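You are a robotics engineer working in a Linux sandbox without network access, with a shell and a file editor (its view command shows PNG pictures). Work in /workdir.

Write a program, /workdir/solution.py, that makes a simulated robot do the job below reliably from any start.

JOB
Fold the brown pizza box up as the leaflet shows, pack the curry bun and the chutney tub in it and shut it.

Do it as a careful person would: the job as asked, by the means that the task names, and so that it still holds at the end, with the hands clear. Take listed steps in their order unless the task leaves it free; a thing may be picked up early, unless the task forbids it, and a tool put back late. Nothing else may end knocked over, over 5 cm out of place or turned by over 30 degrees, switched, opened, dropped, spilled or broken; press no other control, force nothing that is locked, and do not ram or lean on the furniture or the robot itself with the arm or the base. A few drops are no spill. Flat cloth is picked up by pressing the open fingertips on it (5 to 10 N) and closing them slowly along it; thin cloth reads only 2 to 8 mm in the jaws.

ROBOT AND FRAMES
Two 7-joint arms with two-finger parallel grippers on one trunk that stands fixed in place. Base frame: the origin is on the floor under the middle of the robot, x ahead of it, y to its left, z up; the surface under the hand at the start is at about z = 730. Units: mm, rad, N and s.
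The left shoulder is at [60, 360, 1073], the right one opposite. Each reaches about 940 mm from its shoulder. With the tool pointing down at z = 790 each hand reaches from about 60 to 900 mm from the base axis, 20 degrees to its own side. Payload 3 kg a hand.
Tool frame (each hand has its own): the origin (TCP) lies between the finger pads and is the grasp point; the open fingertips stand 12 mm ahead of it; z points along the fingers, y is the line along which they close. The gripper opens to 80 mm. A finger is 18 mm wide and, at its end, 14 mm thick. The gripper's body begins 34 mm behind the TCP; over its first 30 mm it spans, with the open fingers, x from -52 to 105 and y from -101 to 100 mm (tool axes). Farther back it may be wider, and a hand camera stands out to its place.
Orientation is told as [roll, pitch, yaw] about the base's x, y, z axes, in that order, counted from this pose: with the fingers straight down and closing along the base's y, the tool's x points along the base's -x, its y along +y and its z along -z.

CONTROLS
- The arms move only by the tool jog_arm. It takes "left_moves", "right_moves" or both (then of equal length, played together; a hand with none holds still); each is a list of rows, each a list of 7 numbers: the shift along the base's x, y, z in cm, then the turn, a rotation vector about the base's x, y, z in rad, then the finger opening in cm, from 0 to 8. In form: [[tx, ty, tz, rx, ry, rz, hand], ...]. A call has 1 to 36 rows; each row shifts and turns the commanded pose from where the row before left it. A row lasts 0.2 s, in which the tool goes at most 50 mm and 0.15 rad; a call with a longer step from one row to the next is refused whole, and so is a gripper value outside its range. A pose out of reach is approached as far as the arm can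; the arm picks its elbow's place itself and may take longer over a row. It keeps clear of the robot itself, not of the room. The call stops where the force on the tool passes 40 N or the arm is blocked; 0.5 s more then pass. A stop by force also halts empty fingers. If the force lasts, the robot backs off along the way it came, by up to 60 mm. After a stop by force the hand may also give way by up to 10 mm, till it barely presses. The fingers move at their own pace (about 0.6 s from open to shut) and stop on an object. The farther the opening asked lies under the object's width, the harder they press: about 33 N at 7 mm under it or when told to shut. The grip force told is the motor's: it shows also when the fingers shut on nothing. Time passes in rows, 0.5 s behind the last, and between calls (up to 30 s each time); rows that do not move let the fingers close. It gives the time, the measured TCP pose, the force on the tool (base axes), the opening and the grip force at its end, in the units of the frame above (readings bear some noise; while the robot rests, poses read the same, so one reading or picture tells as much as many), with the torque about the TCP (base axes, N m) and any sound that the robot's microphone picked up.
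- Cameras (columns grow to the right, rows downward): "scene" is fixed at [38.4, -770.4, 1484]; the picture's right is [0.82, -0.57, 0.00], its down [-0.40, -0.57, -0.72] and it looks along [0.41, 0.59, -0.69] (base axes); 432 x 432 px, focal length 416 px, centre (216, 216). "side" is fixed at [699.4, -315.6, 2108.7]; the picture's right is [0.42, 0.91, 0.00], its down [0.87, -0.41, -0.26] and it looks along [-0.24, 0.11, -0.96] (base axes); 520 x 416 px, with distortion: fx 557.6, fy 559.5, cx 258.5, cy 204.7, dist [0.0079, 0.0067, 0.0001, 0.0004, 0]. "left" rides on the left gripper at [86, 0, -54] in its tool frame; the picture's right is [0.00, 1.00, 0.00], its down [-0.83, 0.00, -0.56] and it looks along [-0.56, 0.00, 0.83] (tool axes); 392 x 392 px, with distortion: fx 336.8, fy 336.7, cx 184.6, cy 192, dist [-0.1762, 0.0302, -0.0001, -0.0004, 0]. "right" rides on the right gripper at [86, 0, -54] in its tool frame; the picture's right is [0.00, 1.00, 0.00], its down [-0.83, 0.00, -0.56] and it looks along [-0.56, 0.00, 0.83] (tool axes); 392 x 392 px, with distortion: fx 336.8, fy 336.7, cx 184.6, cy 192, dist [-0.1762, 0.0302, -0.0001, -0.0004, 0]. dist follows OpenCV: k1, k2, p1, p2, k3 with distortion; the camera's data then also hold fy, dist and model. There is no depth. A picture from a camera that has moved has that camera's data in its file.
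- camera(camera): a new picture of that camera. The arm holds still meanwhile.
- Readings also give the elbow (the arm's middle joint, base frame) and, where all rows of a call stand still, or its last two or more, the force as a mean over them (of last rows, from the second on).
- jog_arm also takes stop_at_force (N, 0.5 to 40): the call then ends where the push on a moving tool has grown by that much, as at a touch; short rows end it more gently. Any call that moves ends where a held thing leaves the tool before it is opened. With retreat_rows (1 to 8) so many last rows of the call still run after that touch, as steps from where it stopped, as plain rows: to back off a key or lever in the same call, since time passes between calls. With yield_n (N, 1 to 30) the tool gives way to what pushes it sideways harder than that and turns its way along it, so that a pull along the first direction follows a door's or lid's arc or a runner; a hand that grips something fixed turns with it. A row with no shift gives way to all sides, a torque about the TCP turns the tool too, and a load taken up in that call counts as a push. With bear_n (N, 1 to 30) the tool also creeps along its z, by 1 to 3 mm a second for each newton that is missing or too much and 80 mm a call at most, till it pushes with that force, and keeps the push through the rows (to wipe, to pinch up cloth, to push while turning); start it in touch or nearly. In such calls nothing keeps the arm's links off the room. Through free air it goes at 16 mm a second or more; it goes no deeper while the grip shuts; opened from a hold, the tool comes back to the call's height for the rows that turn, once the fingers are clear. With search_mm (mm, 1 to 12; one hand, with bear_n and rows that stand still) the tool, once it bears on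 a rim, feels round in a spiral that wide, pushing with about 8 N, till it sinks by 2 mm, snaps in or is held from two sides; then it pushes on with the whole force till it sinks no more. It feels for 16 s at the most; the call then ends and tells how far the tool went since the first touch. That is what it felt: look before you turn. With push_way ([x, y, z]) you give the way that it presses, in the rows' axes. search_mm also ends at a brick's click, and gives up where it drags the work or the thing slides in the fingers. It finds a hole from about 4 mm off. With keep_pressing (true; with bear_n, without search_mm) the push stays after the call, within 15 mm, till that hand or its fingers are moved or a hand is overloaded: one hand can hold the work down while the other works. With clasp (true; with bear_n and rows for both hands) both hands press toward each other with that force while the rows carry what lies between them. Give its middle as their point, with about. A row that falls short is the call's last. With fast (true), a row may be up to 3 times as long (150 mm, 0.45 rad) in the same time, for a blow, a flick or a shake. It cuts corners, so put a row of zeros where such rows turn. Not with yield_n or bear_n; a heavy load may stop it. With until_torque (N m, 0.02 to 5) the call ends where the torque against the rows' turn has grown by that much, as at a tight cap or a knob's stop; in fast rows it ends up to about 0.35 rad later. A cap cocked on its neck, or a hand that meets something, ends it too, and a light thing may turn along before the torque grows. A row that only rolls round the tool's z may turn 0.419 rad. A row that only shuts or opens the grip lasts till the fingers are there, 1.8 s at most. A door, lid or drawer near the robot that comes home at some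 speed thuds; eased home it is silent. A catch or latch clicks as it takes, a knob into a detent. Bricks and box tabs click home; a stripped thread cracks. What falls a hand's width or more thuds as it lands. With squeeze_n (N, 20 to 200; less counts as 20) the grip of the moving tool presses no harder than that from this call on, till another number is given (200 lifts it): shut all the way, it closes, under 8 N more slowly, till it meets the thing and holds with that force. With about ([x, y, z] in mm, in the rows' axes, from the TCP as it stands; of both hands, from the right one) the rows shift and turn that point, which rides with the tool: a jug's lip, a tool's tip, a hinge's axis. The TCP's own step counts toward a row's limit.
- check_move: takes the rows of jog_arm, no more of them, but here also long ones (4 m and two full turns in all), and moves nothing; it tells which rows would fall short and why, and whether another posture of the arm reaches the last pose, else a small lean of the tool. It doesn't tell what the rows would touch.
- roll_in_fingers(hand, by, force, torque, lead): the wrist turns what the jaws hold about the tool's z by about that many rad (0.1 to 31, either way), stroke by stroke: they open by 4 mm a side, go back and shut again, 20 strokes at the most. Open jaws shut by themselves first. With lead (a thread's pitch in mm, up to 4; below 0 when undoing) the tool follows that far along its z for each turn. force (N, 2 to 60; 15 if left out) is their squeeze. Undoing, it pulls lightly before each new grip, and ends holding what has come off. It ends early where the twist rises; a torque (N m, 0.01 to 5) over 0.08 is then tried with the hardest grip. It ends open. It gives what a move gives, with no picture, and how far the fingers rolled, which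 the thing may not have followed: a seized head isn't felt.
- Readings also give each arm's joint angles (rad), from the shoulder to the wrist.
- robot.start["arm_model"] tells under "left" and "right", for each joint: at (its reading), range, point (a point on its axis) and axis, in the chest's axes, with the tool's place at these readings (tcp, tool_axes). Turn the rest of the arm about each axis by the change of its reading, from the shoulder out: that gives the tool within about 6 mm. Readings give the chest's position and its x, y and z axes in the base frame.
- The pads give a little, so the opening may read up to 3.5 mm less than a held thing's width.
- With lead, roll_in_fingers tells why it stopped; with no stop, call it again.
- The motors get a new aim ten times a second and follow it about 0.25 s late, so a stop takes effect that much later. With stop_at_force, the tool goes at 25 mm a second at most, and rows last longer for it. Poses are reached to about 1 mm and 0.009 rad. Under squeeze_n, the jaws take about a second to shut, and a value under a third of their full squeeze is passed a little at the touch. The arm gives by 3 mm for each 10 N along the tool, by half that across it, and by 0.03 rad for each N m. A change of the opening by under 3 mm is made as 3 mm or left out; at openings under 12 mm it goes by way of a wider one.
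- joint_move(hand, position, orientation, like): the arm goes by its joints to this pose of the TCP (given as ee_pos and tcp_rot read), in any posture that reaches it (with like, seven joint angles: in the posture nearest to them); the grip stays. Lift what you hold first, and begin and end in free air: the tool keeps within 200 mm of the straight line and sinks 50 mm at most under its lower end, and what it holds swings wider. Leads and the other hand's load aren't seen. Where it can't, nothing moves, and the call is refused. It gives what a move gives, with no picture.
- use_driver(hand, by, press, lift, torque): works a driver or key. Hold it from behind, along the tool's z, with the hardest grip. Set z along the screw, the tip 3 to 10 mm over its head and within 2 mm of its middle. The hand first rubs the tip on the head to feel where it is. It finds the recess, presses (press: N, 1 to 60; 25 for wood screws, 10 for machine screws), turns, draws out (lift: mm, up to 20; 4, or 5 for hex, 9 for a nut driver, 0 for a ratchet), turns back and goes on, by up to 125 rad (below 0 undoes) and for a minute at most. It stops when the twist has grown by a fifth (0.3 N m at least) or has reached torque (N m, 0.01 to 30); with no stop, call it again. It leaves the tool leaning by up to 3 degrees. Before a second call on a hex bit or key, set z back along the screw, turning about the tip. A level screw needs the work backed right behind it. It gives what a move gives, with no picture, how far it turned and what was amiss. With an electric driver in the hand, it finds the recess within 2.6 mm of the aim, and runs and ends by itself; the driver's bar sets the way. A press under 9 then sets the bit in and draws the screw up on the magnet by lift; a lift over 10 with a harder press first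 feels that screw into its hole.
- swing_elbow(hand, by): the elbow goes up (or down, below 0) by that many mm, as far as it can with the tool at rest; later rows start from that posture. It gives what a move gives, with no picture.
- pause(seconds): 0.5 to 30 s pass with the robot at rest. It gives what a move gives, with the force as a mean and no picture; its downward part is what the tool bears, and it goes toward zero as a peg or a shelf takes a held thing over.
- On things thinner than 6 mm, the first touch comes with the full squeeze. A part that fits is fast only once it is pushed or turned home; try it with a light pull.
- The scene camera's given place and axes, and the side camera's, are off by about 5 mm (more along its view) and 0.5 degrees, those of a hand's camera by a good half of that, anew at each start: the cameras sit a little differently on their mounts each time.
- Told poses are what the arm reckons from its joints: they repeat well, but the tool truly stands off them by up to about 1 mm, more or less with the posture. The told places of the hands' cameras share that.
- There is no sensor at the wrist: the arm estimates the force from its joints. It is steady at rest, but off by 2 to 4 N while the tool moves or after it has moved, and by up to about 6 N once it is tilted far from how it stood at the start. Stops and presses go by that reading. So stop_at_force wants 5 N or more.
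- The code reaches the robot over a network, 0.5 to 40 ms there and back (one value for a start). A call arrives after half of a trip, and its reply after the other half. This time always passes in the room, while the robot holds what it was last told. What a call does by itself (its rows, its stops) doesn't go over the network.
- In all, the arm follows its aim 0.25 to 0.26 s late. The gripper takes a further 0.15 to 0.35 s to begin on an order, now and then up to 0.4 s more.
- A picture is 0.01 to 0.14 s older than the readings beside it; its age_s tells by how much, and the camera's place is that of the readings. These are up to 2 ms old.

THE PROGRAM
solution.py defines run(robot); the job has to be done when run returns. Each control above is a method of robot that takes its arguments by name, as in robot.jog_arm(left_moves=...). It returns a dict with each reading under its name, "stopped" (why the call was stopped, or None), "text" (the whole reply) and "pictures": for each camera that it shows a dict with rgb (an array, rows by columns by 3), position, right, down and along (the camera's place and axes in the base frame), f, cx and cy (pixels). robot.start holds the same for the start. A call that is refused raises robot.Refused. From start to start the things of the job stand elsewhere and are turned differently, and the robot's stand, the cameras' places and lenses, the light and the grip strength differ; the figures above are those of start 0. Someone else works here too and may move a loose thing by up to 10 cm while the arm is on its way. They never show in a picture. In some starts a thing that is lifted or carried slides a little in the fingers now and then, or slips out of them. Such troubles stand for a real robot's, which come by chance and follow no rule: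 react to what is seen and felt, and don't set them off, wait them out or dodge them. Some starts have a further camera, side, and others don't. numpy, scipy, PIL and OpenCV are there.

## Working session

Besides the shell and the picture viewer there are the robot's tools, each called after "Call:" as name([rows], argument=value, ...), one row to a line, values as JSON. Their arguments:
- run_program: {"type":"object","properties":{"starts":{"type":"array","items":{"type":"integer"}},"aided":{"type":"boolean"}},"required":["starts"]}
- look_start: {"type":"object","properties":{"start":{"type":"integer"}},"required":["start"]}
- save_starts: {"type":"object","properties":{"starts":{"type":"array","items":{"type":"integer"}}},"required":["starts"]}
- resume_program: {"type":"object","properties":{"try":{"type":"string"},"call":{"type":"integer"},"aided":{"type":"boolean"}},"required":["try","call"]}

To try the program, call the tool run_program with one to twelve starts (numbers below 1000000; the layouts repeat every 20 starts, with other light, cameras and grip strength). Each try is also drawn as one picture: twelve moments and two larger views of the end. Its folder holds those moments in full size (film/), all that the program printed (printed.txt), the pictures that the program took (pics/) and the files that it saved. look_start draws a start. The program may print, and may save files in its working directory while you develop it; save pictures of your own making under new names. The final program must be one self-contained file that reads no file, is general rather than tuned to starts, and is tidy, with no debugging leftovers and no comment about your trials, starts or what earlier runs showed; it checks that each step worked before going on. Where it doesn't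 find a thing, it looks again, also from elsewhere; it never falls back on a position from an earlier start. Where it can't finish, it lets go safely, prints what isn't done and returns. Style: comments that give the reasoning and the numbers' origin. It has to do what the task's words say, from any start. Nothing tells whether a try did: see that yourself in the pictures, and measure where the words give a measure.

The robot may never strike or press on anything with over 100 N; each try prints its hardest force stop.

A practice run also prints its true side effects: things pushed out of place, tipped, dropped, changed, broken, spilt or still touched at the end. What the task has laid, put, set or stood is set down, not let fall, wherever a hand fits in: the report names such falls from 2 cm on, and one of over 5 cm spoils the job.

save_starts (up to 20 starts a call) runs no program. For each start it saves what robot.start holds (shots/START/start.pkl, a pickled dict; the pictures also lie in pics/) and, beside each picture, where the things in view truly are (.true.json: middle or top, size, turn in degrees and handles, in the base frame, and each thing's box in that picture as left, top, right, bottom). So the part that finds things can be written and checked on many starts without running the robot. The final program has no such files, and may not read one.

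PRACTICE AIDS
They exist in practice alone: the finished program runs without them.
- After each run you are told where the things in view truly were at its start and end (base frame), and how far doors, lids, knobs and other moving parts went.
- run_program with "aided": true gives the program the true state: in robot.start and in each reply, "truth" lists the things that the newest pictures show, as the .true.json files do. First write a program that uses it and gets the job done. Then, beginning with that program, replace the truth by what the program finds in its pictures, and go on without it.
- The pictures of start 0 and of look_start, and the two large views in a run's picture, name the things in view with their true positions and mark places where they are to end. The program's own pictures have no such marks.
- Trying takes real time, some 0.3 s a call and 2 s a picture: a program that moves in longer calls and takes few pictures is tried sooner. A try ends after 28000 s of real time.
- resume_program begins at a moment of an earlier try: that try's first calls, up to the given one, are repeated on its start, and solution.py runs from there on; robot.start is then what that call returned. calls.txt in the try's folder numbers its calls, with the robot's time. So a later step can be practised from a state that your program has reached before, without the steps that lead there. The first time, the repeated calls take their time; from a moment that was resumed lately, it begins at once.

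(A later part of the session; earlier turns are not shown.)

```bash
cd /workdir; cat src/c_sight.py src/c_things.py; cat dev/wrap.py dev/devjob.py; cat lg
```

```text
# ---------------------------------------------------------------------------------------- seeing

class Camera:
    """What is learnt about a hand camera: its colour cast and how far it sits off its told place."""

    MOUNT_ERROR = vec(3, 3, 3, 0.005, 0.005, 0.005)     # mm and rad: a good half of 5 mm and 0.5 degrees

    def __init__(self):
        self.gains = None
        self.offset = np.zeros(6)

    def balance(self, rgb):
        """The table is grey and fills most of the first picture: make it so."""
        rgb = np.asarray(rgb, np.float32)
        if self.gains is None:
            top = rgb.max(axis=2)
            pale = rgb[(top > 60) & (top < 240) & (rgb.min(axis=2) > 0.72 * top)]
            self.gains = np.median(pale[:, 1:2] / pale, axis=0)
        return rgb * self.gains


def hand_blocks(opening, own):
    """Blocks in the tool frame (low and high corner) that enclose a hand, with a few mm to spare."""
    blocks = [((-13, opening / 2 - 4, -15), (13, opening / 2 + 19, 16)),
              ((-15, opening / 2 - 4, -45), (15, opening / 2 + 32, -15))]
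    blocks += [((x0, -y1, z0), (x1, -y0, z1)) for (x0, y0, z0), (x1, y1, z1) in blocks]
    return blocks if own else blocks + [((-55, -105, -110), (110, 105, -30)), ((-110, -110, -400), (110, 110, -110))]


def card_coloured(rgb):
    """Card has about 35 % less blue than green (less so where the picture is nearly burnt out) and 20 % less
    green than red. The table and the leaflet are paler, the board and the floor redder."""
    red, green, blue = np.moveaxis(rgb, -1, 0)
    return (green - blue > np.minimum(0.17 * green + 3, 25)) & (green > 0.66 * red) & (green < 1.05 * red)


class Picture:
    """A hand camera's picture, with the places of both hands at that moment."""

    def __init__(self, camera, data, hands):
        self.camera = camera
        self.rgb = camera.balance(data['rgb'])
        self.yellow = self.rgb[..., 1] - self.rgb[..., 2]
        self.told_eye = vec(*data['position'])
        self.told_axes = np.column_stack([data['right'], data['down'], data['along']])
        self.focal, self.centre = vec(data['f'], data['fy']), vec(data['cx'], data['cy']) - 0.5
        self.lens = vec(*data['dist'])
        self.hands = hands      # (TCP, tool axes, blocks) of each

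    def view(self):
        offset = self.camera.offset
        return self.told_eye + self.told_axes @ offset[:3], self.told_axes @ cv2.Rodrigues(offset[3:])[0]

    def project(self, points):
        """Columns and rows of points; far off the picture for those that are out of view."""
        eye, axes = self.view()
        x, y, z = np.moveaxis((points - eye) @ axes, -1, 0)
        ahead = np.hypot(x, y) < 1.1 * z
        x, y = x / np.where(ahead, z, np.inf), y / np.where(ahead, z, np.inf)
        k1, k2, p1, p2, k3 = self.lens
        r2 = x * x + y * y
        scale = 1 + r2 * (k1 + r2 * (k2 + r2 * k3))
        bent = np.stack([x * scale + 2 * p1 * x * y + p2 * (r2 + 2 * x * x),
                         y * scale + 2 * p2 * x * y + p1 * (r2 + 2 * y * y)], axis=-1)
        return np.where(ahead[..., None], self.centre + self.focal * bent, -1e3)

    def rays(self, pixels):
        matrix = np.array([[self.focal[0], 0, self.centre[0]], [0, self.focal[1], self.centre[1]], [0, 0, 1]])
        flat = cv2.undistortPoints(np.asarray(pixels, float).reshape(-1, 1, 2), matrix, self.lens)[:, 0]
        return unit(np.column_stack([flat, np.ones(len(flat))]) @ self.view()[1].T)

    def hidden(self, rays):
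        """Which of the rays meet a hand."""
        hit = np.zeros(rays.shape[:-1], bool)
        for tcp, tool, blocks in self.hands:
            eye, own_rays = tool.T @ (self.view()[0] - tcp), rays @ tool + 1e-12
            for low, high in blocks:
                a, b = (low - eye) / own_rays, (high - eye) / own_rays
                hit |= np.maximum(np.minimum(a, b).max(axis=-1), 0) < np.maximum(a, b).min(axis=-1)
        return hit

    def within(self, pixels, margin=1):
        return ((pixels > margin) & (pixels < np.array(self.yellow.shape[::-1]) - 1 - margin)).all(axis=-1)

    def grid(self, step=4):
        """Rays through a grid of pixels that no hand hides, and whether each shows card."""
        rows, columns = np.mgrid[step // 2:self.rgb.shape[0]:step, step // 2:self.rgb.shape[1]:step].reshape(2, -1)
        rays = self.rays(np.column_stack([columns, rows]))
        clear = ~self.hidden(rays)
        return rays[clear], card_coloured(self.rgb[rows, columns])[clear]


def sample(image, pixels):
    return cv2.remap(image, pixels.astype(np.float32), None, cv2.INTER_LINEAR, borderMode=cv2.BORDER_REPLICATE)


class Outline:
    """The points of a box's rim that stand out against the background in one picture, each matched
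    with the place nearby where the card's colour really ends."""

    def __init__(self, box, picture, reach):
        self.picture = picture
        eye = picture.view()[0]
        owners, own_points, along, outward = [], [], [], []
        for index, (name, turn, shift, own_eye, height) in enumerate(box.faces(eye)):
            panel = PANELS[name]
            owners.append(np.full(len(panel.rim), index))
            own_points.append(np.column_stack([panel.rim, np.full(len(panel.rim), height)]))
            outward.append(panel.outward @ turn[:, :2].T)
            along.append(np.cross(outward[-1], turn[:, 2]))
        self.owners, self.own_points, along, outward = map(np.concatenate, (owners, own_points, along, outward))

        points = self.points(box)
        pixels, rays = picture.project(points), unit(points - eye)
        aside = unit(np.cross(rays, along))
        aside *= np.sign((aside * outward).sum(axis=1, keepdims=True))
        pixel, gap = 1 / picture.focal[0], 5 / np.linalg.norm(points - eye, axis=1, keepdims=True)
        keep = picture.within(pixels, 4) & box.covers(eye, rays - 3 * pixel * aside)
        for angle in (pixel, gap / 2, gap, 5 * pixel):      # slits under 5 mm show no background
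            keep &= ~box.covers(eye, rays + angle * aside)
        keep &= ~picture.hidden(rays)
        self.owners, self.own_points, pixels = self.owners[keep], self.own_points[keep], pixels[keep]
        self.normals = unit((picture.project(points + along)[keep] - pixels) @ [[0, -1], [1, 0]])
        self.normals *= np.sign((self.normals * (picture.project(points + aside)[keep] - pixels)).sum(axis=1, keepdims=True))
        self.targets, self.found = self._match(pixels, reach) if keep.any() else (pixels, np.zeros(0, bool))

    def _match(self, pixels, reach):
        """The steepest fall of yellow along each normal, within reach pixels."""
        steps = np.arange(-reach - 3, reach + 3.1, 0.5)
        profile = sample(self.picture.yellow, pixels[:, None] + steps[:, None] * self.normals[:, None])
        fall = cv2.filter2D(profile, -1, np.array([[1, 2, 2, 1.5, 0, -1.5, -2, -2, -1]]) / 6.5)
        best = 6 + np.argmax(fall[:, 6:-6] * (1 - 0.3 * (steps[6:-6] / reach) ** 2), axis=1)
        before, peak, after = (fall[np.arange(len(best)), best + i] for i in (-1, 0, 1))
        fine = np.clip(0.25 * (after - before) / np.maximum(2 * peak - before - after, 1e-3), -0.5, 0.5)
        targets = pixels + (steps[best] + fine)[:, None] * self.normals
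        inside = sample(self.picture.rgb, (targets - 2.5 * self.normals)[:, None])[:, 0]
        return targets, card_coloured(inside) & (peak > 0.3 * (inside[:, 1] - inside[:, 2])) & (peak > 6)

    def points(self, box):
        turns, shifts = map(np.array, zip(*box.frames().values()))
        return np.einsum('nij,nj->ni', turns[self.owners], self.own_points) + shifts[self.owners]

    def misses(self, box):
        """How many pixels the matched points lie off the rim of this box."""
        return ((self.picture.project(self.points(box)) - self.targets) * self.normals).sum(axis=1)[self.found]


def fit_box(box, pictures, loose, cameras=(), reaches=(16, 8, 4, 3)):
    """Fits the values named in loose (name: how far it may be off) and the given cameras' offsets to the
    pictures. Returns the box and the share of its rim that then lies on an edge."""
    names = list(loose)
    guess = np.concatenate([[box[name] for name in names], np.zeros(6 * len(cameras))])
    spread = np.concatenate([[loose[name] for name in names], *[Camera.MOUNT_ERROR] * len(cameras)])
    values = np.concatenate([guess[:len(names)], *[camera.offset for camera in cameras]])

    def take(values):
        for camera, offset in zip(cameras, values[len(names):].reshape(-1, 6)):
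            camera.offset = offset.copy()
        return box.but(zip(names, values))

    for reach in reaches:
        outlines = [Outline(take(values), picture, reach) for picture in pictures]

        def errors(values):
            # Neighbouring points err alike, so each counts less than its own 0.3 pixel would suggest.
            trial = take(values)
            misses = np.concatenate([outline.misses(trial) for outline in outlines])
            return np.concatenate([misses / (1 + (4 * misses / reach) ** 2) ** 0.4, (values - guess) / spread])

        values = least_squares(errors, values, x_scale=spread, max_nfev=12).x
    box = take(values)
    on_edge = sum((np.abs(outline.misses(box)) < 2).sum() for outline in outlines)
    return box, on_edge / max(sum(len(outline.found) for outline in outlines), 100)


def agreement(box, grids):
    """Pixels of card that this box would cover, less those of background that it would."""
    return sum((2 * card[box.covers(eye, rays)] - 1).sum() for eye, rays, card in grids)


def sweep(box, pictures, choices):
    """Each choice lists changes to the box. Makes, choice by choice, the one that agrees best with the
    pictures; of equally good ones the smallest."""
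    grids = [(picture.view()[0], *picture.grid()) for picture in pictures]
    for changes in choices:
        box = box.but(max(changes, key=lambda change: agreement(box.but(change), grids)
                          - 0.1 * sum(abs(value - box[name]) for name, value in change.items())))
    return box


class TopView:
    """Several pictures laid out on the table's plane: rows run along x, columns along y."""

    CELL = 2.0
    CORNER = vec(100, -800)
    SHAPE = (400, 700)

    def __init__(self, pictures, height=0.0):
        self.places = self.CORNER + self.CELL * np.moveaxis(np.indices(self.SHAPE), 0, -1)
        points = np.dstack([self.places, np.full(self.SHAPE, TABLE_Z + height)])
        self.rgb, self.contrast = np.zeros((*self.SHAPE, 3), np.float32), np.zeros(self.SHAPE, np.float32)
        nearest = np.full(self.SHAPE, np.inf)
        for picture in pictures:
            rays, pixels = points - picture.view()[0], picture.project(points)
            distance = np.linalg.norm(rays, axis=-1)
            better = picture.within(pixels, 3) & (distance < nearest)
            better[better] = ~picture.hidden(rays[better])
            nearest[better] = distance[better]
            self.rgb[better] = sample(picture.rgb, pixels)[better]
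            # Change of brightness across 3 pixels, as a share of it: the same in light and shade.
            grey = np.log(cv2.GaussianBlur(picture.rgb[..., 1], (0, 0), 1.0) + 25)
            self.contrast[better] = sample(cv2.morphologyEx(grey, cv2.MORPH_GRADIENT, np.ones((3, 3))), pixels)[better]
        self.seen = np.isfinite(nearest)

    def footprint(self, box):
        """Cells under the box."""
        mask = np.zeros(self.SHAPE, np.uint8)
        for name, (turn, shift) in box.frames().items():
            corners = PANELS[name].corners @ turn[:2, :2].T + shift[:2]
            cv2.fillConvexPoly(mask, np.rint((corners - self.CORNER) / self.CELL).astype(np.int32)[:, ::-1], 1)
        return mask

    def find_box(self, box):
        """The place where the box, folded as given, covers most card and has least round it."""
        card = np.where(card_coloured(self.rgb), 1, -1).astype(np.float32) * self.seen
        half = 190      # cells: the blank reaches 350 mm from the middle of its base
        card = cv2.copyMakeBorder(card, half, half, half, half, cv2.BORDER_CONSTANT, value=0)
        x, y = self.CORNER + self.CELL * half

        def best_at(yaw):
            inner = self.footprint(box.but({'x': x, 'y': y, 'yaw': yaw}))[:2 * half + 1, :2 * half + 1]
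            pattern = 2.0 * inner - cv2.dilate(inner, np.ones((21, 21)))
            _, score, _, (column, row) = cv2.minMaxLoc(cv2.matchTemplate(card, pattern.astype(np.float32), cv2.TM_CCORR))
            return score, *self.places[row, column], yaw

        rough = max(map(best_at, range(-180, 180, 6)))[3]
        return box.but(zip(Box.PLACE, max(map(best_at, range(rough - 4, rough + 5)))[1:]))

    def table_edge(self):
        """The x at which the grey table begins."""
        grey = self.seen & (self.rgb.min(axis=2) > 0.75 * self.rgb.max(axis=2)) & (self.rgb[..., 1] > 60)
        table = (grey | card_coloured(self.rgb)).sum(axis=1) > 0.6 * self.seen.sum(axis=1)
        deep = np.convolve(table, np.ones(30), 'valid') == 30
        return self.places[np.argmax(deep), 0, 0]

    def clutter(self, box):
        """Places of the sharp edges on the table that are not the box's own; shadows are softer."""
        sharp = (self.contrast > 0.16) & ~cv2.dilate(self.footprint(box), np.ones((9, 9))).astype(bool)
        sharp &= self.places[..., 0] > self.table_edge() + 12
        _, labels, stats, _ = cv2.connectedComponentsWithStats(sharp.astype(np.uint8))
        return self.places[sharp & (stats[labels, cv2.CC_STAT_AREA] > 15)]


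# ------------------------------------------------------------------------------- the bun and the tub

def bun_coloured(rgb):
    """The crust has hardly any blue; board and card have over half as much as green, the floor little green."""
    red, green, blue = np.moveaxis(rgb, -1, 0)
    return (blue < 0.47 * green) & (green > 0.52 * red) & (green < 0.92 * red) & (green > 30)


def lid_coloured(rgb):
    red, green, blue = np.moveaxis(rgb, -1, 0)
    return (green > 1.15 * red + 5) & (green > 1.12 * blue + 5)


class Thing:
    """A thing to pack. Its coloured part is close to an ellipsoid with the given half axes (the first one
    the longest), whose middle stands that high over the thing's foot. grip is the opening that holds it."""

    def __init__(self, name, coloured, half_axes, middle, grip):
        self.name, self.coloured, self.half_axes, self.middle, self.grip = name, coloured, vec(*half_axes), middle, grip

    def find(self, picture):
        """Foot (x, y, height over the table) and yaw of the patch that has the thing's shape, or None."""
        mask = self.coloured(cv2.GaussianBlur(picture.rgb, (0, 0), 1.0)).astype(np.uint8)
        mask = cv2.morphologyEx(mask, cv2.MORPH_OPEN, np.ones((3, 3)))
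        fits = []
        for contour in cv2.findContours(mask, cv2.RETR_EXTERNAL, cv2.CHAIN_APPROX_NONE)[0]:
            if cv2.contourArea(contour) > 250:
                # Glare bites notches out of the patch: only points on its hull are on the true outline.
                hull, pixels = cv2.convexHull(contour), contour[:, 0].astype(float)
                pixels = pixels[[cv2.pointPolygonTest(hull, tuple(pixel), True) < 1.5 for pixel in pixels]]
                rays = picture.rays(pixels)
                own = picture.within(pixels, 2) & ~picture.hidden(rays)
                if own.sum() > 0.6 * cv2.arcLength(hull, True) / 1.1:
                    fits.append(self._fit(picture.view()[0], rays[own]))
        fits = [(miss, place) for miss, place in fits if miss < 0.03 and -25 < place[2] < 40]
        return min(fits, key=lambda fit: fit[0])[1] if fits else None

    def _fit(self, eye, rays):
        """Squeezed so that the ellipsoid is a ball of radius 1, each ray of the outline grazes it."""
        def misses(place):
            squeeze = turn_z(place[3]) / self.half_axes
            to_middle = (place[:3] + (0, 0, TABLE_Z + self.middle) - eye) @ squeeze
            return np.linalg.norm(np.cross(unit(rays @ squeeze), to_middle), axis=1) - 1

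        spots = eye[:2] + rays[:, :2] * (TABLE_Z + self.middle - eye[2]) / np.minimum(rays[:, 2:], -0.1)
        longest = np.linalg.eigh(np.cov(spots.T))[1][:, 1]
        guess = vec(*spots.mean(axis=0), 0, math.degrees(math.atan2(longest[1], longest[0])))
        fit = least_squares(misses, guess, loss='cauchy', f_scale=0.03, max_nfev=30)
        return np.median(np.abs(fit.fun)), fit.x


BOARD = 12.0        # thickness of the serving board
# Squeezed to 47.3 mm the bun pushes back with under 2 N, far from the 7 N that dent it. The tub is 43 mm
# across under its lid.
BUN = Thing('curry bun', bun_coloured, (50.5, 26, 15), 15, grip=47.3)
TUB = Thing('chutney tub', lid_coloured, (23.5, 23.5, 4), 27, grip=41)


# ---- development harness (never part of the final program)
import pickle as _pickle, base64 as _b64, traceback as _tb, time as _time
np.set_printoptions(precision=1, suppress=True, linewidth=200)
_LOG = open('log.txt', 'w', buffering=1)
def log(*a): print(*a, file=_LOG)
_SHORT = {'left side':'Ls','right side':'Rs','left front ear':'Lfe','right front ear':'Rfe','left back ear':'Lbe','right back ear':'Rbe','front wall':'fw','wall top':'wt','inner wall':'iw','back wall':'bw','lid':'lid','left lid wing':'Lw','right lid wing':'Rw','lid flap':'fl'}
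class Spy:
    """Passes calls on, and logs each with the truth if there is any."""
    def __init__(s, robot, n=0):
        s._r = robot; s.start = robot.start; s.Refused = robot.Refused; s.n = n; s.seen = {}; s.hands = None; s.shots = []; s.truth = {}; s.t0 = _time.time()
    def __getattr__(s, name):
        def call(**kw):
            import sys
            s.n += 1
            f = sys._getframe(1); who = []
            while f:
                n = f.f_code.co_name
                if not n.startswith(('_', '<')) and n not in ('go', 'fly', 'shift', 'jaws', 'go_both', 'run', 'call'): who.append(n)
                f = f.f_back
            try: r = getattr(s._r, name)(**kw)
            except Exception as e:
                log(f'[{s.n}] {name} REFUSED {e}'); raise
            s.note(name, kw, r, who[0] if who else '')
            return r
        return call
    def note(s, name, kw, r, who):
        out = f'[{s.n}] {who}'
        H = s.hands
        if name == 'camera':
            s.shots.append({'n': s.n, 'cam': kw['camera'], 'pic': r['pictures'][kw['camera']], 'truth': r.get('truth'), 'reading': {k: v for k, v in H.reading.items() if k not in ('pictures', 'truth', 'text', 'arm_model')}})
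            out += ' cam ' + kw['camera']
        elif H is not None and 'left_ee_pos' in r:
            old = H.reading; H.reading = r
            for h in (LEFT, RIGHT):
                if h + '_moves' in kw or kw.get('hand') == h or np.linalg.norm(H.force(h)) > 9:
                    out += ' %s(%.1f %.1f %.1f) F(%.0f %.0f %.0f)' % (h[0].upper(), *H.tip(h), *H.force(h))
                    if r[h + '_grip_force'] > 0.8 and r[h + '_opening'] > 1: out += ' g%.1f/%.1fN' % (r[h + '_opening'], r[h + '_grip_force'])
            H.reading = old
        if r.get('truth'): s.truth.update({t['name']: t for t in r['truth']})
        for k, v in _SHORT.items():
            t = s.truth.get('brown pizza box ' + k)
            if t and abs(t['now'] - s.seen.get(v, 0)) > 2.2: s.seen[v] = t['now']; out += f" {v}={t['now']:.0f}"
        for k, v in (('brown pizza box', 'box'), ('curry bun', 'bun'), ('chutney tub', 'tub'), ('serving board', 'board'), ('pizza box leaflet', 'leaf')):
            t = s.truth.get(k)
            if t:
                now = np.array(t['centre'] + [(t['yaw'] + (360 if v == 'box' else 180)) % 360 - 180, t['tilt']])
                if v not in s.seen or np.abs(now - s.seen[v]).max() > 1.5: s.seen[v] = now; out += ' %s<%.0f %.0f %.0f %.0f/%.0f>' % (v, *now)
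        if r.get('stopped'): out += ' STOP ' + r['stopped'][:110]
        for k in r:
            if 'out of reach' in k: out += ' SHORT ' + r[k][:110]
        for l in r.get('text', '').split('\n'):
            if l and not l.startswith(('left', 'right', 'chest', 'time', 'stop')) and name != 'camera': out += ' | ' + l[:80]
        log(out)
    def dump(s):
        for d in s.shots: d['pic'] = dict(d['pic']); d['pic']['rgb'] = cv2.imencode('.png', np.asarray(d['pic']['rgb']))[1].tobytes()
        _pickle.dump(s.shots, open('shots.pkl', 'wb'))
        log('real time %.0f s' % (_time.time() - s.t0))


_TN = {'left side':('side',1),'right side':('side',-1),'left front ear':('ear',1,1),'right front ear':('ear',-1,1),'left back ear':('ear',1,-1),'right back ear':('ear',-1,-1),'front wall':'front wall','wall top':'wall top','inner wall':'inner wall','back wall':'back wall','lid':'lid','left lid wing':('wing',1),'right lid wing':('wing',-1),'lid flap':'flap'}
_SN = {v: _SHORT[k] for k, v in _TN.items()}
_fit_box = fit_box
def fit_box(*a, **k):
    r = _fit_box(*a, **k); DevJob.share = r[1]; return r
class DevJob(Job):
    def true_box(s):
        T = s.robot.truth; b = T.get('brown pizza box')
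        if b: return Box({'x': b['centre'][0], 'y': b['centre'][1], 'yaw': (b['yaw'] + 360) % 360 - 180., **{v: float(T['brown pizza box ' + k]['now']) for k, v in _TN.items() if 'brown pizza box ' + k in T}})
    def fit(s, box, pictures, changed=None):
        changed = changed or {}; t0 = _time.process_time(); err = None
        s.robot.fits.append({'n': s.robot.n, 'count': len(pictures), 'box': dict(box.values), 'changed': changed, 'cams': {h: (c.gains, c.offset.copy()) for h, c in s.cameras.items()}})
        try: Job.fit(s, box, pictures, changed)
        except Failed as e: err = e
        s.report(changed, t0)
        if TRUST and s.true_box():
            T = s.true_box(); s.believe(T.but({k: 0.0 for k in PANELS if abs(T[k]) < 2.5 and not box[k]}))
        elif err: raise err
    def report(s, changed=(), t0=None):
        T = s.true_box(); out = '    fit %.2f' % DevJob.share + (' %.1fs' % (_time.process_time() - t0) if t0 else '')
        if T:
            d = s.box.place - T.place; out += ' err(%.1f %.1f %.1f)' % (*(turn_z(-T['yaw'])[:2, :2] @ d[:2]), d[2])
            out += ''.join(' %s %.0f/%.0f' % (_SN[k], s.box[k], T[k]) for k in _SN if k in changed or abs(s.box[k] - T[k]) > 6)
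        else: out += ' at(%.1f %.1f %.1f)' % tuple(s.box.place) + ''.join(' %s %.0f' % (_SN[k], s.box[k]) for k in changed)
        log(out)
    def survey(s):
        Job.survey(s); s.report(); log('    spots', s.free_spot(215), s.free_spot(115), 'edge', s.table_edge, {t.name: p for t, p in s.last_seen.items()}, [c.offset * [1, 1, 1, 57, 57, 57] for c in s.cameras.values()])
    def attempt(s, name, step):
        if s.skip:
            s.skip = name != STATE['name']; return True
        if s.stop: return False
        log('==', name, 't=%.0f' % s.hands.reading['time'], 'elbows', [np.array(s.hands.reading[h + '_elbow']).round() for h in (LEFT, RIGHT)])
        def logged():
            try: step()
            except Exception as e: log('!!', name, repr(e)[:300]); raise
        ok = Job.attempt(s, name, logged)
        st = {'name': name, 'n': s.robot.n, 'box': s.box.values, 'held': s.held, 'seen': {t.name: p for t, p in s.last_seen.items()}, 'cams': {h: c.__dict__ for h, c in s.cameras.items()},
              'hands': {k: v for k, v in s.hands.__dict__.items() if k not in ('robot', 'reading')}, 'reading': {k: v for k, v in s.hands.reading.items() if k not in ('pictures', 'truth', 'arm_model')}, 'spy': s.robot.seen,
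              'extra': {k: v for k, v in s.__dict__.items() if k not in ('robot', 'hands', 'cameras', 'box', 'spot', 'held', 'last_seen', 'skip', 'stop')}}
        _pickle.dump(st, open('state_%s.pkl' % name.replace(' ', '_'), 'wb'))
        s.stop = bool(UNTIL and UNTIL in name)
        return ok
def run(robot):
    global STATE
    if robot.start['time'] < 1: STATE = None
    spy = Spy(robot); job = DevJob(spy); spy.hands = job.hands; job.skip = bool(STATE); job.stop = False; spy.fits = []
    if TRIES: job.TRIES = TRIES
    if STATE:
        spy.n = STATE['n']; spy.seen = STATE['spy']; job.box = Box(STATE['box']); job.held = STATE['held']; job.last_seen = {t: STATE['seen'][t.name] for t in (BUN, TUB)}
        job.hands.__dict__.update(STATE['hands']); job.hands.reading = STATE['reading']; job.__dict__.update(STATE['extra'])
        for h, c in STATE['cams'].items(): job.cameras[h].__dict__.update(c)
    try: job.work()
    except Exception: log(_tb.format_exc()); raise
    finally:
        spy.dump(); _pickle.dump(spy.fits, open('fits.pkl', 'wb'))
#!/bin/bash
# lg run [pattern]: the log without picture lines and without the resting other hand
d=/workdir/runs/$1; [ -d $d ] || d=$(ls -d /workdir/runs/$1* | tail -1); grep -v " cam " $d/log.txt | grep -E "${2:-.}" | cut -c1-${3:-200}; grep -A12 Traceback $d/printed.txt; true
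```

```bash
cd /workdir; ./mk trust=0 run=062_start13 after=set_the_back
```

```text
resume 062_start13 call 184
```

Call:
resume_program(try="062_start13", call=184, aided=true)

```text
start 13: the program ran to its end; ended at 783 s after 242 calls; force stops 4, the hardest at 58 N; side effects: curry bun was dropped, not set down; curry bun was let fall 5 cm into its place; picture: runs/073_start13/film.png
truly, at the start (base frame, mm): brown pizza box middle [510.0, -41.0, 731.0], turned 143.0 degrees; curry bun middle [637.0, 252.0, 757.0], turned -70.0 degrees; brown pizza box inside top [509.0, -42.0, 733.0], turned 143.0 degrees; chutney tub middle [533.0, 215.0, 756.0], turned -70.0 degrees; brown pizza box left side middle [596.0, -106.0, 731.0], turned to 0.0 degrees (shut 90.0, open 0.0); brown pizza box left back ear middle [527.0, -196.0, 731.0], turned to 0.0 degrees (shut 90.0, open 0.0); pizza box leaflet middle [807.0, -156.0, 863.0], turned -87.0 degrees; brown pizza box left front ear middle [666.0, -15.0, 731.0], turned to -0.0 degrees (shut 90.0, open 0.0); brown pizza box back wall middle [441.0, -131.0, 731.0], turned to -0.0 degrees (shut 90.0, open 0.0); serving board middle [599.0, 238.0, 736.0], turned -70.0 degrees; brown pizza box front wall middle [579.0, 49.0, 731.0], turned to -0.0 degrees (shut 90.0, open 0.0); brown pizza box wall top middle [594.0, 69.0, 731.0], turned to -0.0 degrees (shut 90.0, open 0.0); brown pizza box right side middle [424.0, 25.0, 731.0], turned to 0.0 degrees (shut 90.0, open 0.0); brown pizza box inner wall middle [609.0, 88.0, 731.0], turned to 0.0 degrees (shut 90.0, open 0.0); brown pizza box left lid wing middle [452.0, -279.0, 731.0], turned to 0.0 degrees (shut 90.0, open 0.0); brown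 pizza box right back ear middle [356.0, -65.0, 731.0], turned to 0.0 degrees (shut 90.0, open 0.0)
truly, at the end (base frame, mm): brown pizza box middle [360.0, -444.0, 731.0], turned -170.0 degrees; curry bun middle [334.0, -265.0, 745.0], turned 178.0 degrees; brown pizza box inside top [361.0, -445.0, 733.0], turned -170.0 degrees; chutney tub middle [533.0, 215.0, 756.0], turned -70.0 degrees; brown pizza box inner wall middle [343.0, -342.0, 781.0], turned to 58.3 degrees (shut 90.0, open 0.0); brown pizza box wall top middle [340.0, -324.0, 766.0], turned to 43.1 degrees (shut 90.0, open 0.0); brown pizza box front wall middle [342.0, -339.0, 747.0], turned to 46.9 degrees (shut 90.0, open 0.0); brown pizza box left front ear middle [412.0, -338.0, 760.0], turned to 74.1 degrees (shut 90.0, open 0.0); brown pizza box right front ear middle [276.0, -362.0, 761.0], turned to 75.7 degrees (shut 90.0, open 0.0); brown pizza box left side middle [452.0, -428.0, 752.0], turned to 71.5 degrees (shut 90.0, open 0.0); brown pizza box right side middle [268.0, -460.0, 752.0], turned to 70.4 degrees (shut 90.0, open 0.0); brown pizza box left back ear middle [444.0, -516.0, 759.0], turned to 96.5 degrees (shut 90.0, open 0.0); brown pizza box right back ear middle [305.0, -540.0, 760.0], turned to 97.1 degrees (shut 90.0, open 0.0); brown pizza box left lid wing middle [473.0, -612.0, 827.0], turned to 90.5 degrees (shut 90.0, open 0.0); brown pizza box back wall middle [379.0, -550.0, 745.0], turned to 39.3 degrees (shut 90.0, open 0.0); brown pizza box lid middle [394.0, -634.0, 812.0], turned to -1.2 degrees (shut 90.0, open 0.0)
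truly, parts that move: brown pizza box left side turns from 90 (shut) to 0 (open) degrees: 0 at the start, 0 to 86.7 on the way, 71.5 at the end; brown pizza box left back ear turns from 90 (shut) to 0 (open) degrees: 0 at the start, 0 to 96.8 on the way, 96.5 at the end; brown pizza box left front ear turns from 90 (shut) to 0 (open) degrees: -0 at the start, -0 to 77.9 on the way, 74.1 at the end; brown pizza box back wall turns from 90 (shut) to 0 (open) degrees: -0 at the start, -0.2 to 92.6 on the way, 39.3 at the end; brown pizza box front wall turns from 90 (shut) to 0 (open) degrees: -0 at the start, -0 to 87.8 on the way, 46.9 at the end; brown pizza box wall top turns from 90 (shut) to 0 (open) degrees: -0 at the start, -0 to 63.3 on the way, 43.1 at the end; brown pizza box right side turns from 90 (shut) to 0 (open) degrees: 0 at the start, 0 to 86.7 on the way, 70.4 at the end; brown pizza box inner wall turns from 90 (shut) to 0 (open) degrees: 0 at the start, 0 to 89.3 on the way, 58.3 at the end
Could not fold the far wing: stopped in row 8 (right hand): the force on the tool passed its limit at 40 N (the readings are from after the stop); the commanded pose is now the measured one
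Could not pack the curry bun: the hand does not get there with it
Could not pack the curry bun: the hand does not get there with it
Could not pack the curry bun: the hand does not get there with it
Not done: pack the curry bun; pack the chutney tub; shut the box
```

```bash
cd /workdir; ./lg 073 . 190 | head -150
```

```text
== fold the near wing t=350 elbows [array([ 339.,  277., 1221.]), array([ 163., -612., 1254.])]
[185] release L(0.3 54.3 70.0) F(0 1 -2) Ls=75 Rs=73 fw=47 wt=48 iw=56 box<451 -119 731 2/0>
[186] fly_both L(-0.4 -120.4 170.5) F(-1 -1 -1) R(0.5 -312.8 89.7) F(-1 1 1)
    fit 0.91 0.4s err(-2.3 1.3 -0.1) Lfe 90/0 Rfe 90/0 Lbe 103/97 Rbe 104/98 fw 90/47 wt 82/48 iw 98/56
[189] set_beside L(-84.6 -186.7 10.7) F(-1 -0 -1)
[190] set_beside L(-83.3 -187.3 2.1) F(-2 4 10)
[191] set_beside L(-76.6 -186.4 2.5) F(-1 0 -1)
[192] pinch_up L(-76.1 -187.0 2.2) F(-1 1 3)
[193] press L(-76.1 -187.0 2.1) F(-2 6 13)
[194] press L(-76.1 -187.0 2.1) F(-3 7 15)
[195] press L(-76.0 -187.0 2.1) F(-3 9 19)
[196] pinch_up L(-83.6 -189.9 10.3) F(-1 -1 16) Rw=5
[197] pinch_up L(-96.6 -187.4 10.3) F(0 1 -1) box<445 -118 731 1/0>
[198] pinch_up L(-96.7 -186.8 72.5) F(1 0 -2)
[199] look_from L(0.4 -119.1 170.2) F(-1 0 -1)
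    fit 0.83 0.3s err(-0.7 1.6 0.5) Lfe 90/0 Rfe 90/0 Rbe 104/98 fw 90/47 wt 82/48 iw 98/56 Rw 7/5
[201] set_beside L(-84.6 -187.4 10.2) F(0 1 0)
[202] set_beside L(-83.7 -187.5 1.6) F(-2 2 3)
[203] set_beside L(-80.1 -187.4 1.9) F(-9 4 -2)
[204] pinch_up L(-80.1 -187.4 1.8) F(-9 5 3)
[205] press L(-80.1 -187.5 1.8) F(-11 10 12)
[206] press L(-80.1 -187.6 1.7) F(-12 13 18)
[207] pinch_up L(-85.4 -190.9 11.1) F(-3 -0 13) g51.3/11.1N Rw=33 box<444 -120 732 2/0>
[208] pinch_up L(-97.0 -186.9 9.9) F(0 0 -0) Rw=13 box<444 -118 731 2/0>
[209] pinch_up L(-97.6 -186.6 72.2) F(-0 0 -2)
[210] look_from L(-0.5 -120.0 169.6) F(-2 -0 -1)
    fit 0.85 0.3s err(-0.7 1.4 -0.5) Lfe 90/0 Rfe 90/0 fw 90/47 wt 82/47 iw 98/55 Rw 16/13
[212] fly_both L(-0.0 -120.5 169.6) F(-1 1 -0) R(-0.2 -298.5 90.1) F(1 0 -1)
    fit 0.92 0.4s err(-2.0 0.5 -0.1) Lfe 90/0 Rfe 90/0 fw 90/47 wt 82/47 iw 98/55
[215] hold R(-0.1 -296.7 12.5) F(1 0 0)
[216] hold R(0.2 -298.4 3.1) F(-1 0 7)
[217] press R(0.2 -298.5 2.8) F(-5 -1 21)
[218] press R(0.2 -298.5 2.8) F(-5 -2 24)
[219] bend L(-84.0 -187.1 11.3) F(-2 -1 -1) R(0.2 -298.5 2.8) F(-5 -1 24)
[220] bend L(-16.3 -187.6 11.6) F(1 -1 6) R(2.2 -298.2 2.6) F(1 -0 22) Rw=163 box<449 -118 732 1/0>
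[221] wait R(2.1 -298.0 2.6) F(0 0 23) Rw=166
[222] bend L(-75.6 -186.3 78.2) F(0 1 -2) R(2.1 -298.0 2.6) F(0 0 23) Rw=100
[223] look_from L(-75.5 -119.5 169.0) F(-1 1 -3) R(2.1 -298.0 2.6) F(1 1 23)
    fit 0.87 0.3s err(-2.9 0.3 0.3) Lfe 90/0 Rfe 90/0 fw 90/47 wt 82/47 iw 98/55 Rw 87/100
== fold the far wing t=430 elbows [array([ 288.,  210., 1252.]), array([ 129., -662., 1177.])]
[225] release R(-0.0 -298.2 69.4) F(-1 -1 -1)
[226] fly_both L(0.2 -149.8 91.4) F(-1 0 -1) R(-0.4 -330.8 170.3) F(-1 1 0)
    fit 0.86 0.4s err(-1.0 0.6 0.3) Lfe 90/72 Rfe 90/74 fw 90/47 wt 82/47 iw 98/55
[229] set_beside R(84.5 -277.4 10.1) F(-0 0 2)
[230] set_beside R(83.9 -278.2 1.9) F(-1 0 4)
[231] set_beside R(76.7 -279.0 2.9) F(-0 -0 1)
[232] pinch_up R(77.6 -278.2 1.5) F(-1 -2 8)
[233] press R(77.6 -278.3 1.4) F(-5 -3 14)
[234] press R(77.6 -278.2 1.4) F(-6 -3 20)
[235] pinch_up R(84.9 -277.2 9.7) F(-6 -1 15) box<453 -117 732 1/0>
[236] pinch_up R(96.7 -277.7 10.6) F(-2 1 -1) box<458 -117 732 1/0>
[237] pinch_up R(97.9 -277.6 73.0) F(-1 -1 -0)
[238] look_from R(0.1 -330.5 169.5) F(0 1 0)
    fit 1.00 0.3s err(-1.8 0.2 0.6) Lfe 90/72 Rfe 90/74 fw 90/47 wt 82/47 iw 98/55 Lw 2/0
[240] set_beside R(84.6 -277.5 11.4) F(-1 1 -1)
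[241] set_beside R(84.3 -278.3 1.8) F(-3 -1 8)
[242] set_beside R(76.7 -278.6 2.5) F(1 -0 1)
[243] pinch_up R(76.9 -278.4 1.7) F(-2 -1 8)
[244] press R(76.9 -278.4 1.6) F(-4 -2 16)
[245] press R(76.9 -278.4 1.5) F(-4 -3 19)
[246] pinch_up R(81.8 -278.0 4.9) F(-1 1 2) box<460 -116 732 1/0> STOP stopped in row 8 (right hand): the force on the tool passed its limit at 40 N (the readings are from after the
!! fold the far wing Failed('stopped in row 8 (right hand): the force on the tool passed its limit at 40 N (the readings are from after the stop); the commanded pose is now the measured one'
[247] let_go L(-10.5 -150.5 91.3) F(-2 -0 -2)
[248] let_go L(-10.5 -150.2 109.2) F(-0 0 -3)
[249] let_go R(82.0 -277.8 5.4) F(-0 -0 4) box<458 -116 732 0/0>
[250] let_go R(81.6 -277.7 109.1) F(-1 -1 -2)
[251] go_home R(545.8 -392.4 230.6) F(-1 0 -0)
[252] take_posture R(470.3 -479.6 199.9) F(-0 1 0)
[253] go_home L(449.2 -267.2 231.3) F(-0 0 -3)
[254] take_posture L(470.7 59.6 200.2) F(-1 -0 -2)
[255] fly_both L(-0.4 150.1 239.7) F(-0 -1 -3) R(0.5 -231.0 239.6) F(-1 -1 2)
    fit 0.80 0.5s err(-1.0 2.5 0.5) Lfe 90/71 Rfe 89/74 fw 82/45 wt 82/47 iw 98/55
[258] fly_both L(0.3 -149.4 90.0) F(0 2 0) R(-0.8 -329.9 170.3) F(-0 -0 1)
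    fit 0.92 0.5s err(-1.7 0.5 0.5) Lfe 90/71 Rfe 89/74 fw 82/45 wt 82/47 iw 98/55
[261] set_beside R(84.2 -278.3 10.7) F(-2 -1 1)
[262] set_beside R(83.5 -278.4 1.7) F(-3 1 6)
[263] set_beside R(77.2 -277.9 2.2) F(-0 -1 1)
[264] pinch_up R(77.5 -277.9 1.7) F(-2 -3 8)
[265] press R(77.5 -277.9 1.6) F(-4 -3 16)
[266] press R(77.5 -277.9 1.6) F(-5 -3 18)
[267] pinch_up R(84.3 -276.9 10.2) F(-6 3 13) g47.9/1.1N box<465 -115 732 1/0>
[268] pinch_up R(96.8 -278.3 10.3) F(-2 0 -0) box<471 -116 732 1/0>
[269] pinch_up R(97.4 -278.2 72.7) F(-1 0 -2)
[270] look_from R(0.1 -330.3 169.7) F(1 -1 -2)
    fit 0.98 0.3s err(-2.5 0.5 0.2) Lfe 90/71 Rfe 89/74 fw 82/45 wt 82/47 iw 98/55 Lw 2/1
[272] set_beside R(84.8 -277.5 10.5) F(-1 -0 1)
[273] set_beside R(84.1 -278.6 1.9) F(-2 0 5)
[274] set_beside R(76.5 -278.4 2.2) F(1 -1 -1)
[275] pinch_up R(76.7 -278.5 1.7) F(-1 -1 6)
[276] press R(76.7 -278.5 1.6) F(-3 -1 16)
[277] press R(76.7 -278.5 1.6) F(-4 -1 18)
[278] pinch_up R(86.4 -278.2 10.3) F(-2 -0 14) g51.3/12.7N Lw=28
[279] pinch_up R(96.7 -278.9 10.4) F(-2 1 -0) Lw=9
[280] pinch_up R(97.0 -278.4 72.2) F(-1 -1 0)
[281] look_from R(0.8 -330.5 169.6) F(1 1 0)
    fit 0.98 0.3s err(-0.9 -0.2 0.1) Lfe 90/71 Rfe 89/74 fw 82/45 wt 82/47 iw 98/55 Lw 10/9
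[283] fly_both L(0.0 -165.6 90.3) F(-1 1 -2) R(-0.4 -330.5 169.8) F(1 1 2)
    fit 0.90 0.5s err(-1.2 0.2 0.2) Lfe 90/71 Rfe 89/74 fw 82/45 wt 82/47 iw 98/55
[286] hold L(0.0 -165.3 11.8) F(0 1 -2)
[287] hold L(-0.4 -165.2 3.5) F(-1 2 5)
[288] press L(0.2 -165.7 3.5) F(-2 4 14)
[289] press L(0.2 -165.7 3.4) F(-4 6 19)
[290] press L(0.2 -165.7 3.3) F(-5 8 22)
[291] press L(0.3 -165.8 3.3) F(-6 9 23)
[292] bend L(0.5 -166.2 3.3) F(-6 8 23) R(85.0 -277.4 10.9) F(-0 -1 2)
[293] bend L(-0.9 -167.4 3.3) F(-6 5 21) R(18.5 -278.3 13.1) F(-1 -0 15) Lw=156 box<472 -118 732 0/0>
[294] wait L(-0.7 -167.6 3.3) F(-5 4 21) R(18.6 -278.4 12.5) F(0 -1 13)
[295] bend L(-0.6 -167.6 3.3) F(-6 5 22) R(74.9 -278.5 77.7) F(-1 -1 1) Lw=95
[296] look_from L(-0.5 -167.7 3.3) F(-6 4 22) R(75.4 -329.6 169.7) F(-1 -0 2)
    fit 0.98 0.3s err(-2.0 -0.4 -0.1) Lfe 90/71 Rfe 89/74 fw 82/45 wt 82/47 iw 98/55 Lw 86/95
== fold the flap t=550 elbows [array([ 294.,  134., 1098.]), array([ 131., -666., 1162.])]
[298] release L(-0.3 -163.9 69.9) F(-0 1 -3)
[299] fly_both L(-0.0 -100.3 90.6) F(-0 -0 -2) R(0.3 -350.4 169.5) F(0 1 -0)
    fit 0.93 0.5s err(-0.7 -0.3 -0.2) Lfe 90/71 Rfe 89/74 fw 82/45 wt 82/47 iw 98/55
[302] set_beside R(-0.6 -309.4 10.7) F(0 -2 -0)
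[303] set_beside R(-0.1 -308.4 2.2) F(-0 0 6)
[304] set_beside R(-0.4 -302.0 3.1) F(-1 -0 0)
[305] pinch_up R(-0.2 -302.3 1.6) F(-1 -1 6)
[306] press R(-0.2 -302.3 1.5) F(-3 -1 15)
[307] press R(-0.2 -302.3 1.4) F(-4 -1 18)
[308] pinch_up R(0.7 -310.5 10.1) F(-4 -3 19) g51.7/14.5N fl=28 box<471 -115 731 1/0>
[309] pinch_up R(-0.2 -321.7 10.6) F(1 -0 -1) fl=9
[310] pinch_up R(-0.4 -323.1 72.8) F(-0 2 0)
[311] look_from R(-1.1 -350.6 170.1) F(-1 1 -1)
    fit 0.99 0.3s err(-1.1 -0.0 -0.0) Lfe 90/71 Rfe 89/74 fw 82/45 wt 82/47 iw 98/55 fl 8/9
[313] fly_both L(0.8 -185.0 90.1) F(0 2 -1) R(0.7 -349.7 170.5) F(-1 -0 1)
    fit 0.92 0.5s err(-2.8 0.2 0.2) Lfe 90/71 Rfe 89/74 fw 82/45 wt 82/47 iw 98/55
[316] hold L(-0.1 -185.0 12.2) F(0 -0 -3)
[317] hold L(-0.1 -185.4 3.5) F(0 1 4)
[318] press L(0.4 -186.3 3.3) F(-1 5 14) box<471 -117 732 1/0>
[319] press L(0.6 -186.9 3.5) F(-2 3 18)
[320] press L(0.6 -186.9 3.4) F(-3 6 22)
[321] press L(0.6 -186.9 3.4) F(-3 6 22)
[322] bend L(0.7 -187.0 3.4) F(-3 6 21) R(-0.4 -358.9 7.4) F(-0 -0 -0)
[323] bend L(0.9 -186.6 3.4) F(-3 7 22) R(-0.0 -296.1 19.5) F(2 -4 3) fl=143
[324] bend L(0.9 -186.7 3.4) F(-3 6 22) R(0.4 -349.4 74.6) F(0 0 0) fl=72
[325] release L(-0.4 -184.8 68.9) F(-1 1 -2)
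[326] fly_both L(-0.9 53.4 171.8) F(-0 -1 -2) R(-39.6 -261.1 168.7) F(-1 -1 -1)
    fit 0.82 0.8s err(0.1 1.1 0.1) Lfe 90/71 Rfe 89/74 fw 82/45 wt 82/47 iw 98/55 Rw 93/99 fl 68/72
== raise back wall and lid t=596 elbows [array([ 272.,  318., 1318.]), array([  59., -666., 1186.])]
[329] fly_both L(0.0 55.3 89.6) F(0 0 -2) R(-0.1 -249.2 170.2) F(1 1 -1)
    fit 0.72 0.6s err(-1.2 1.9 -0.0) Lfe 87/71 Rfe 88/74 fw 84/45 wt 82/47 iw 98/55
[332] hold L(-0.1 55.6 11.4) F(0 0 -1)
[333] hold L(0.0 54.7 3.4) F(-1 2 8)
[334] press L(0.1 54.5 3.3) F(-2 3 12)
[335] press L(0.2 54.3 3.3) F(-3 4 15)
[336] raise_lid L(0.4 53.9 3.4) F(-3 3 15) R(80.9 -274.7 63.1) F(-1 -1 1)
[337] raise_lid L(0.4 53.8 3.4) F(-2 2 13) R(81.6 -262.0 14.9) F(-0 -1 0)
[338] raise_lid L(0.5 53.7 3.4) F(-2 3 14) R(82.4 -262.0 14.7) F(-0 -4 1) g2.7/18.1N Lw=90
[339] raise_lid L(1.0 52.3 3.4) F(-0 -1 13) R(82.7 -244.2 79.1) F(0 4 1) g2.7/18.1N lid=4 box<472 -120 731 1/0>
```

```bash
cd /workdir; ./lg 073 . 230 | sed -n 151,230p
```

```text
[340] raise_lid L(1.0 52.3 3.4) F(-0 -1 12) R(82.2 -244.3 77.7) F(-0 -0 1) lid=-1
[341] raise_lid L(1.0 52.3 3.4) F(-0 -1 12) R(82.2 -242.7 127.2) F(-1 -0 -2)
[342] look_from L(0.9 52.4 3.4) F(1 -2 11) R(0.6 -299.7 171.2) F(-0 -0 1) bw=17
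    fit 0.89 0.4s err(-1.7 2.2 -0.2) Lfe 87/71 Rfe 88/74 fw 84/45 wt 82/47 iw 98/55 bw 16/17 Lw 84/90
[344] raise_lid L(0.2 55.0 3.4) F(1 -1 12) R(-0.2 -343.6 38.0) F(-1 0 2)
[345] raise_lid L(0.2 55.1 3.4) F(0 -1 12) R(-0.1 -64.6 196.2) F(-0 -4 2) bw=93 lid=10
[346] wait L(0.4 55.3 3.4) F(0 -1 12)
[347] raise_lid L(0.3 55.3 3.4) F(0 -1 12) R(-0.9 -306.2 171.8) F(1 -0 0) bw=43 lid=0
[348] release L(-0.2 55.1 69.9) F(0 1 -2)
[349] fly_both L(0.2 129.4 169.5) F(-0 -0 -2) R(-0.6 -319.8 200.3) F(0 0 -0)
    fit 0.78 0.8s err(-1.3 2.2 0.0) Lfe 86/71 Rfe 87/74 fw 82/45 wt 82/47 iw 98/55 bw 43/43 Lw 83/90
== pack the curry bun t=665 elbows [array([ 244.,  355., 1343.]), array([  52., -648., 1228.])]
[352] search L(617.6 277.3 150.6) F(-0 0 -3)
[354] hover L(19.1 1.1 84.6) F(1 1 -2)
[356] take L(-0.3 -0.4 50.1) F(0 1 -0)
[357] touch_down L(0.1 -0.2 12.5) F(-1 -0 -1) STOP stopped in row 18 (left hand): the force on the tool changed by as much as was asked; the commanded pose now l
[358] take L(0.3 -0.3 16.5) F(-1 -1 -2)
[359] take L(0.3 -0.3 16.4) F(-1 -1 -2)
[360] take L(0.3 -0.3 16.3) F(-1 -1 -2) g47.3/1.5N STOP stopped in row 3 (left hand): the held thing left the tool; the commanded pose is now the measured one
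[361] wait
[362] carry L(0.1 0.4 56.3) F(2 -0 -4) g47.3/1.6N bun<636 252 797 -70/0>
[363] carry L(-24.5 -4.5 56.2) F(-1 2 -1) g47.3/2.2N Ls=73 Lfe=74 box<401 -228 731 0/0> bun<447 -120 796 -179/31>
[364] carry L(-22.7 -10.0 58.4) F(1 0 4) g47.3/1.5N Rs=70 Rfe=77 fw=48 bun<449 -125 800 -179/28> STOP stopped in row 4 (left hand): the force on the tool passed its limit at 58 N (the readings are from after the 
[365] touch_down L(-22.9 -10.3 58.8) F(-0 1 1) g47.3/1.5N STOP stopped in row 3 (left hand): the force on the tool changed by as much as was asked; the commanded pose now li
!! pack the curry bun Failed('the hand does not get there with it')
[366] let_go L(-23.5 -9.5 58.5) F(0 -0 0) box<396 -231 731 2/0> bun<443 -58 745 -157/0>
[367] let_go L(-24.4 -8.0 109.4) F(1 1 -2)
[368] let_go R(-1.8 -320.5 200.2) F(1 0 1)
[369] let_go R(-1.8 -320.5 200.2) F(1 0 1)
[370] take_posture R(470.1 -480.3 200.5) F(0 1 1)
[371] go_home L(447.3 -126.5 230.3) F(-1 -0 -2) bw=40
[372] take_posture L(470.2 60.2 199.9) F(0 0 -2)
[373] fly_both L(-0.4 149.9 240.1) F(1 0 -3) R(-0.6 -229.5 240.0) F(-1 -0 -0)
    fit 0.65 0.6s err(-0.5 8.3 -0.1) Lfe 86/73 Rfe 87/75 fw 78/46 wt 82/46 iw 98/56 bw 26/40 lid 13/-1 Rw 92/99
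[376] search L(636.0 268.4 149.9) F(-0 -1 -0)
[378] search L(635.5 297.2 260.0) F(0 -0 -2)
[380] search L(399.8 165.1 259.6) F(-0 -0 -3)
[382] hover L(21.0 0.4 85.5) F(-2 0 -2)
[384] hover L(19.4 -0.7 85.1) F(1 0 -2)
[386] take L(-0.1 1.4 49.6) F(0 0 -2)
[387] touch_down L(0.2 1.2 -0.3) F(-1 0 -0) STOP stopped in row 22 (left hand): the force on the tool changed by as much as was asked; the commanded pose now l
[388] take L(0.3 -0.7 4.4) F(0 0 -2)
[389] take L(0.3 -0.7 4.5) F(0 0 -2)
[390] take L(0.3 -0.8 4.3) F(0 0 -2) g47.6/1.9N
[391] wait
[392] carry L(-0.2 -0.4 56.4) F(-0 1 -1) g47.6/1.7N bun<442 -58 797 -157/0>
[393] carry L(-24.0 -4.9 57.7) F(0 1 -2) g47.6/1.9N box<361 -338 731 8/0> bun<372 -225 798 -178/31>
[394] carry L(-23.4 -13.4 58.7) F(-3 1 3) Lfe=78 wt=44 bun<372 -233 800 -177/28> STOP stopped in row 4 (left hand): the held thing left the tool; the commanded pose is now the measured one
[395] wait
[396] wait
[397] carry L(-22.4 -16.7 60.2) F(-2 1 7) wt=40 iw=62 bun<373 -236 802 -178/27> STOP stopped in row 4 (left hand): the force on the tool passed its limit at 53 N (the readings are from after the 
[398] touch_down L(-22.5 -17.0 60.3) F(-0 1 2) g47.6/1.5N STOP stopped in row 3 (left hand): the force on the tool changed by as much as was asked; the commanded pose now li
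!! pack the curry bun Failed('the hand does not get there with it')
[399] let_go L(-22.3 -14.9 60.3) F(-0 -0 -1) Lfe=74 box<366 -338 731 7/0> bun<372 -162 745 177/0>
[400] let_go L(-23.2 -12.9 110.1) F(0 1 -3)
[401] let_go R(75.1 -126.3 239.8) F(-1 1 -1)
[402] let_go R(75.1 -126.3 239.8) F(-1 1 -1)
[403] take_posture R(469.6 -480.1 199.7) F(-1 2 -0)
[404] go_home L(374.8 -236.2 230.0) F(-0 0 -2)
[405] take_posture L(469.8 59.3 199.6) F(1 -1 -3)
[406] fly_both L(-0.2 150.8 240.1) F(1 1 -2) R(0.3 -230.2 240.2) F(1 -0 1)
    fit 0.70 0.6s err(0.4 9.2 -0.1) Lfe 86/73 Rfe 87/75 wt 80/41 iw 98/60 bw 23/40 lid 16/-1 Lw 84/90 Rw 88/99
[409] search L(442.5 -40.9 150.0) F(-0 -1 -2)
[411] hover L(20.4 -0.2 84.6) F(-2 0 -1)
[413] take L(-0.2 1.1 50.9) F(1 -1 -3)
[414] touch_down L(-0.2 0.6 0.6) F(-0 -0 -0) STOP stopped in row 22 (left hand): the force on the tool changed by as much as was asked; the commanded pose now l
[415] take L(0.2 0.5 5.1) F(1 -0 -1)
[416] take L(0.2 0.4 5.0) F(1 -0 -1)
[417] take L(0.2 0.4 4.9) F(1 -0 -1) g47.6/1.2N
[418] wait
[419] carry L(0.4 -0.4 56.8) F(-0 -0 -2) g47.6/1.0N bun<371 -162 797 177/0>
[420] carry L(-23.4 -4.6 57.3) F(-1 3 4) g47.6/1.3N box<358 -442 731 11/0> bun<343 -334 797 -174/31>
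[421] carry L(-22.3 -12.3 58.8) F(-0 1 3) g47.6/1.2N Lfe=77 wt=42 iw=59 bun<344 -341 800 -173/25> STOP stopped in row 4 (left hand): the force on the tool passed its limit at 51 N (the readings are from after the 
[422] touch_down L(-22.2 -12.3 59.0) F(-1 1 -1) g47.6/1.2N STOP stopped in row 3 (left hand): the force on the tool changed by as much as was asked; the commanded pose now li
!! pack the curry bun Failed('the hand does not get there with it')
[423] let_go L(-23.0 -11.5 59.4) F(-1 1 -3) Lfe=74 box<360 -444 731 10/0> bun<334 -265 745 178/0>
[424] let_go L(-23.1 -11.1 109.0) F(-0 -0 -2)
[425] let_go R(22.7 -127.7 240.3) F(-1 1 1)
[426] let_go R(22.7 -127.7 240.3) F(-1 1 1)
real time 791 s
```

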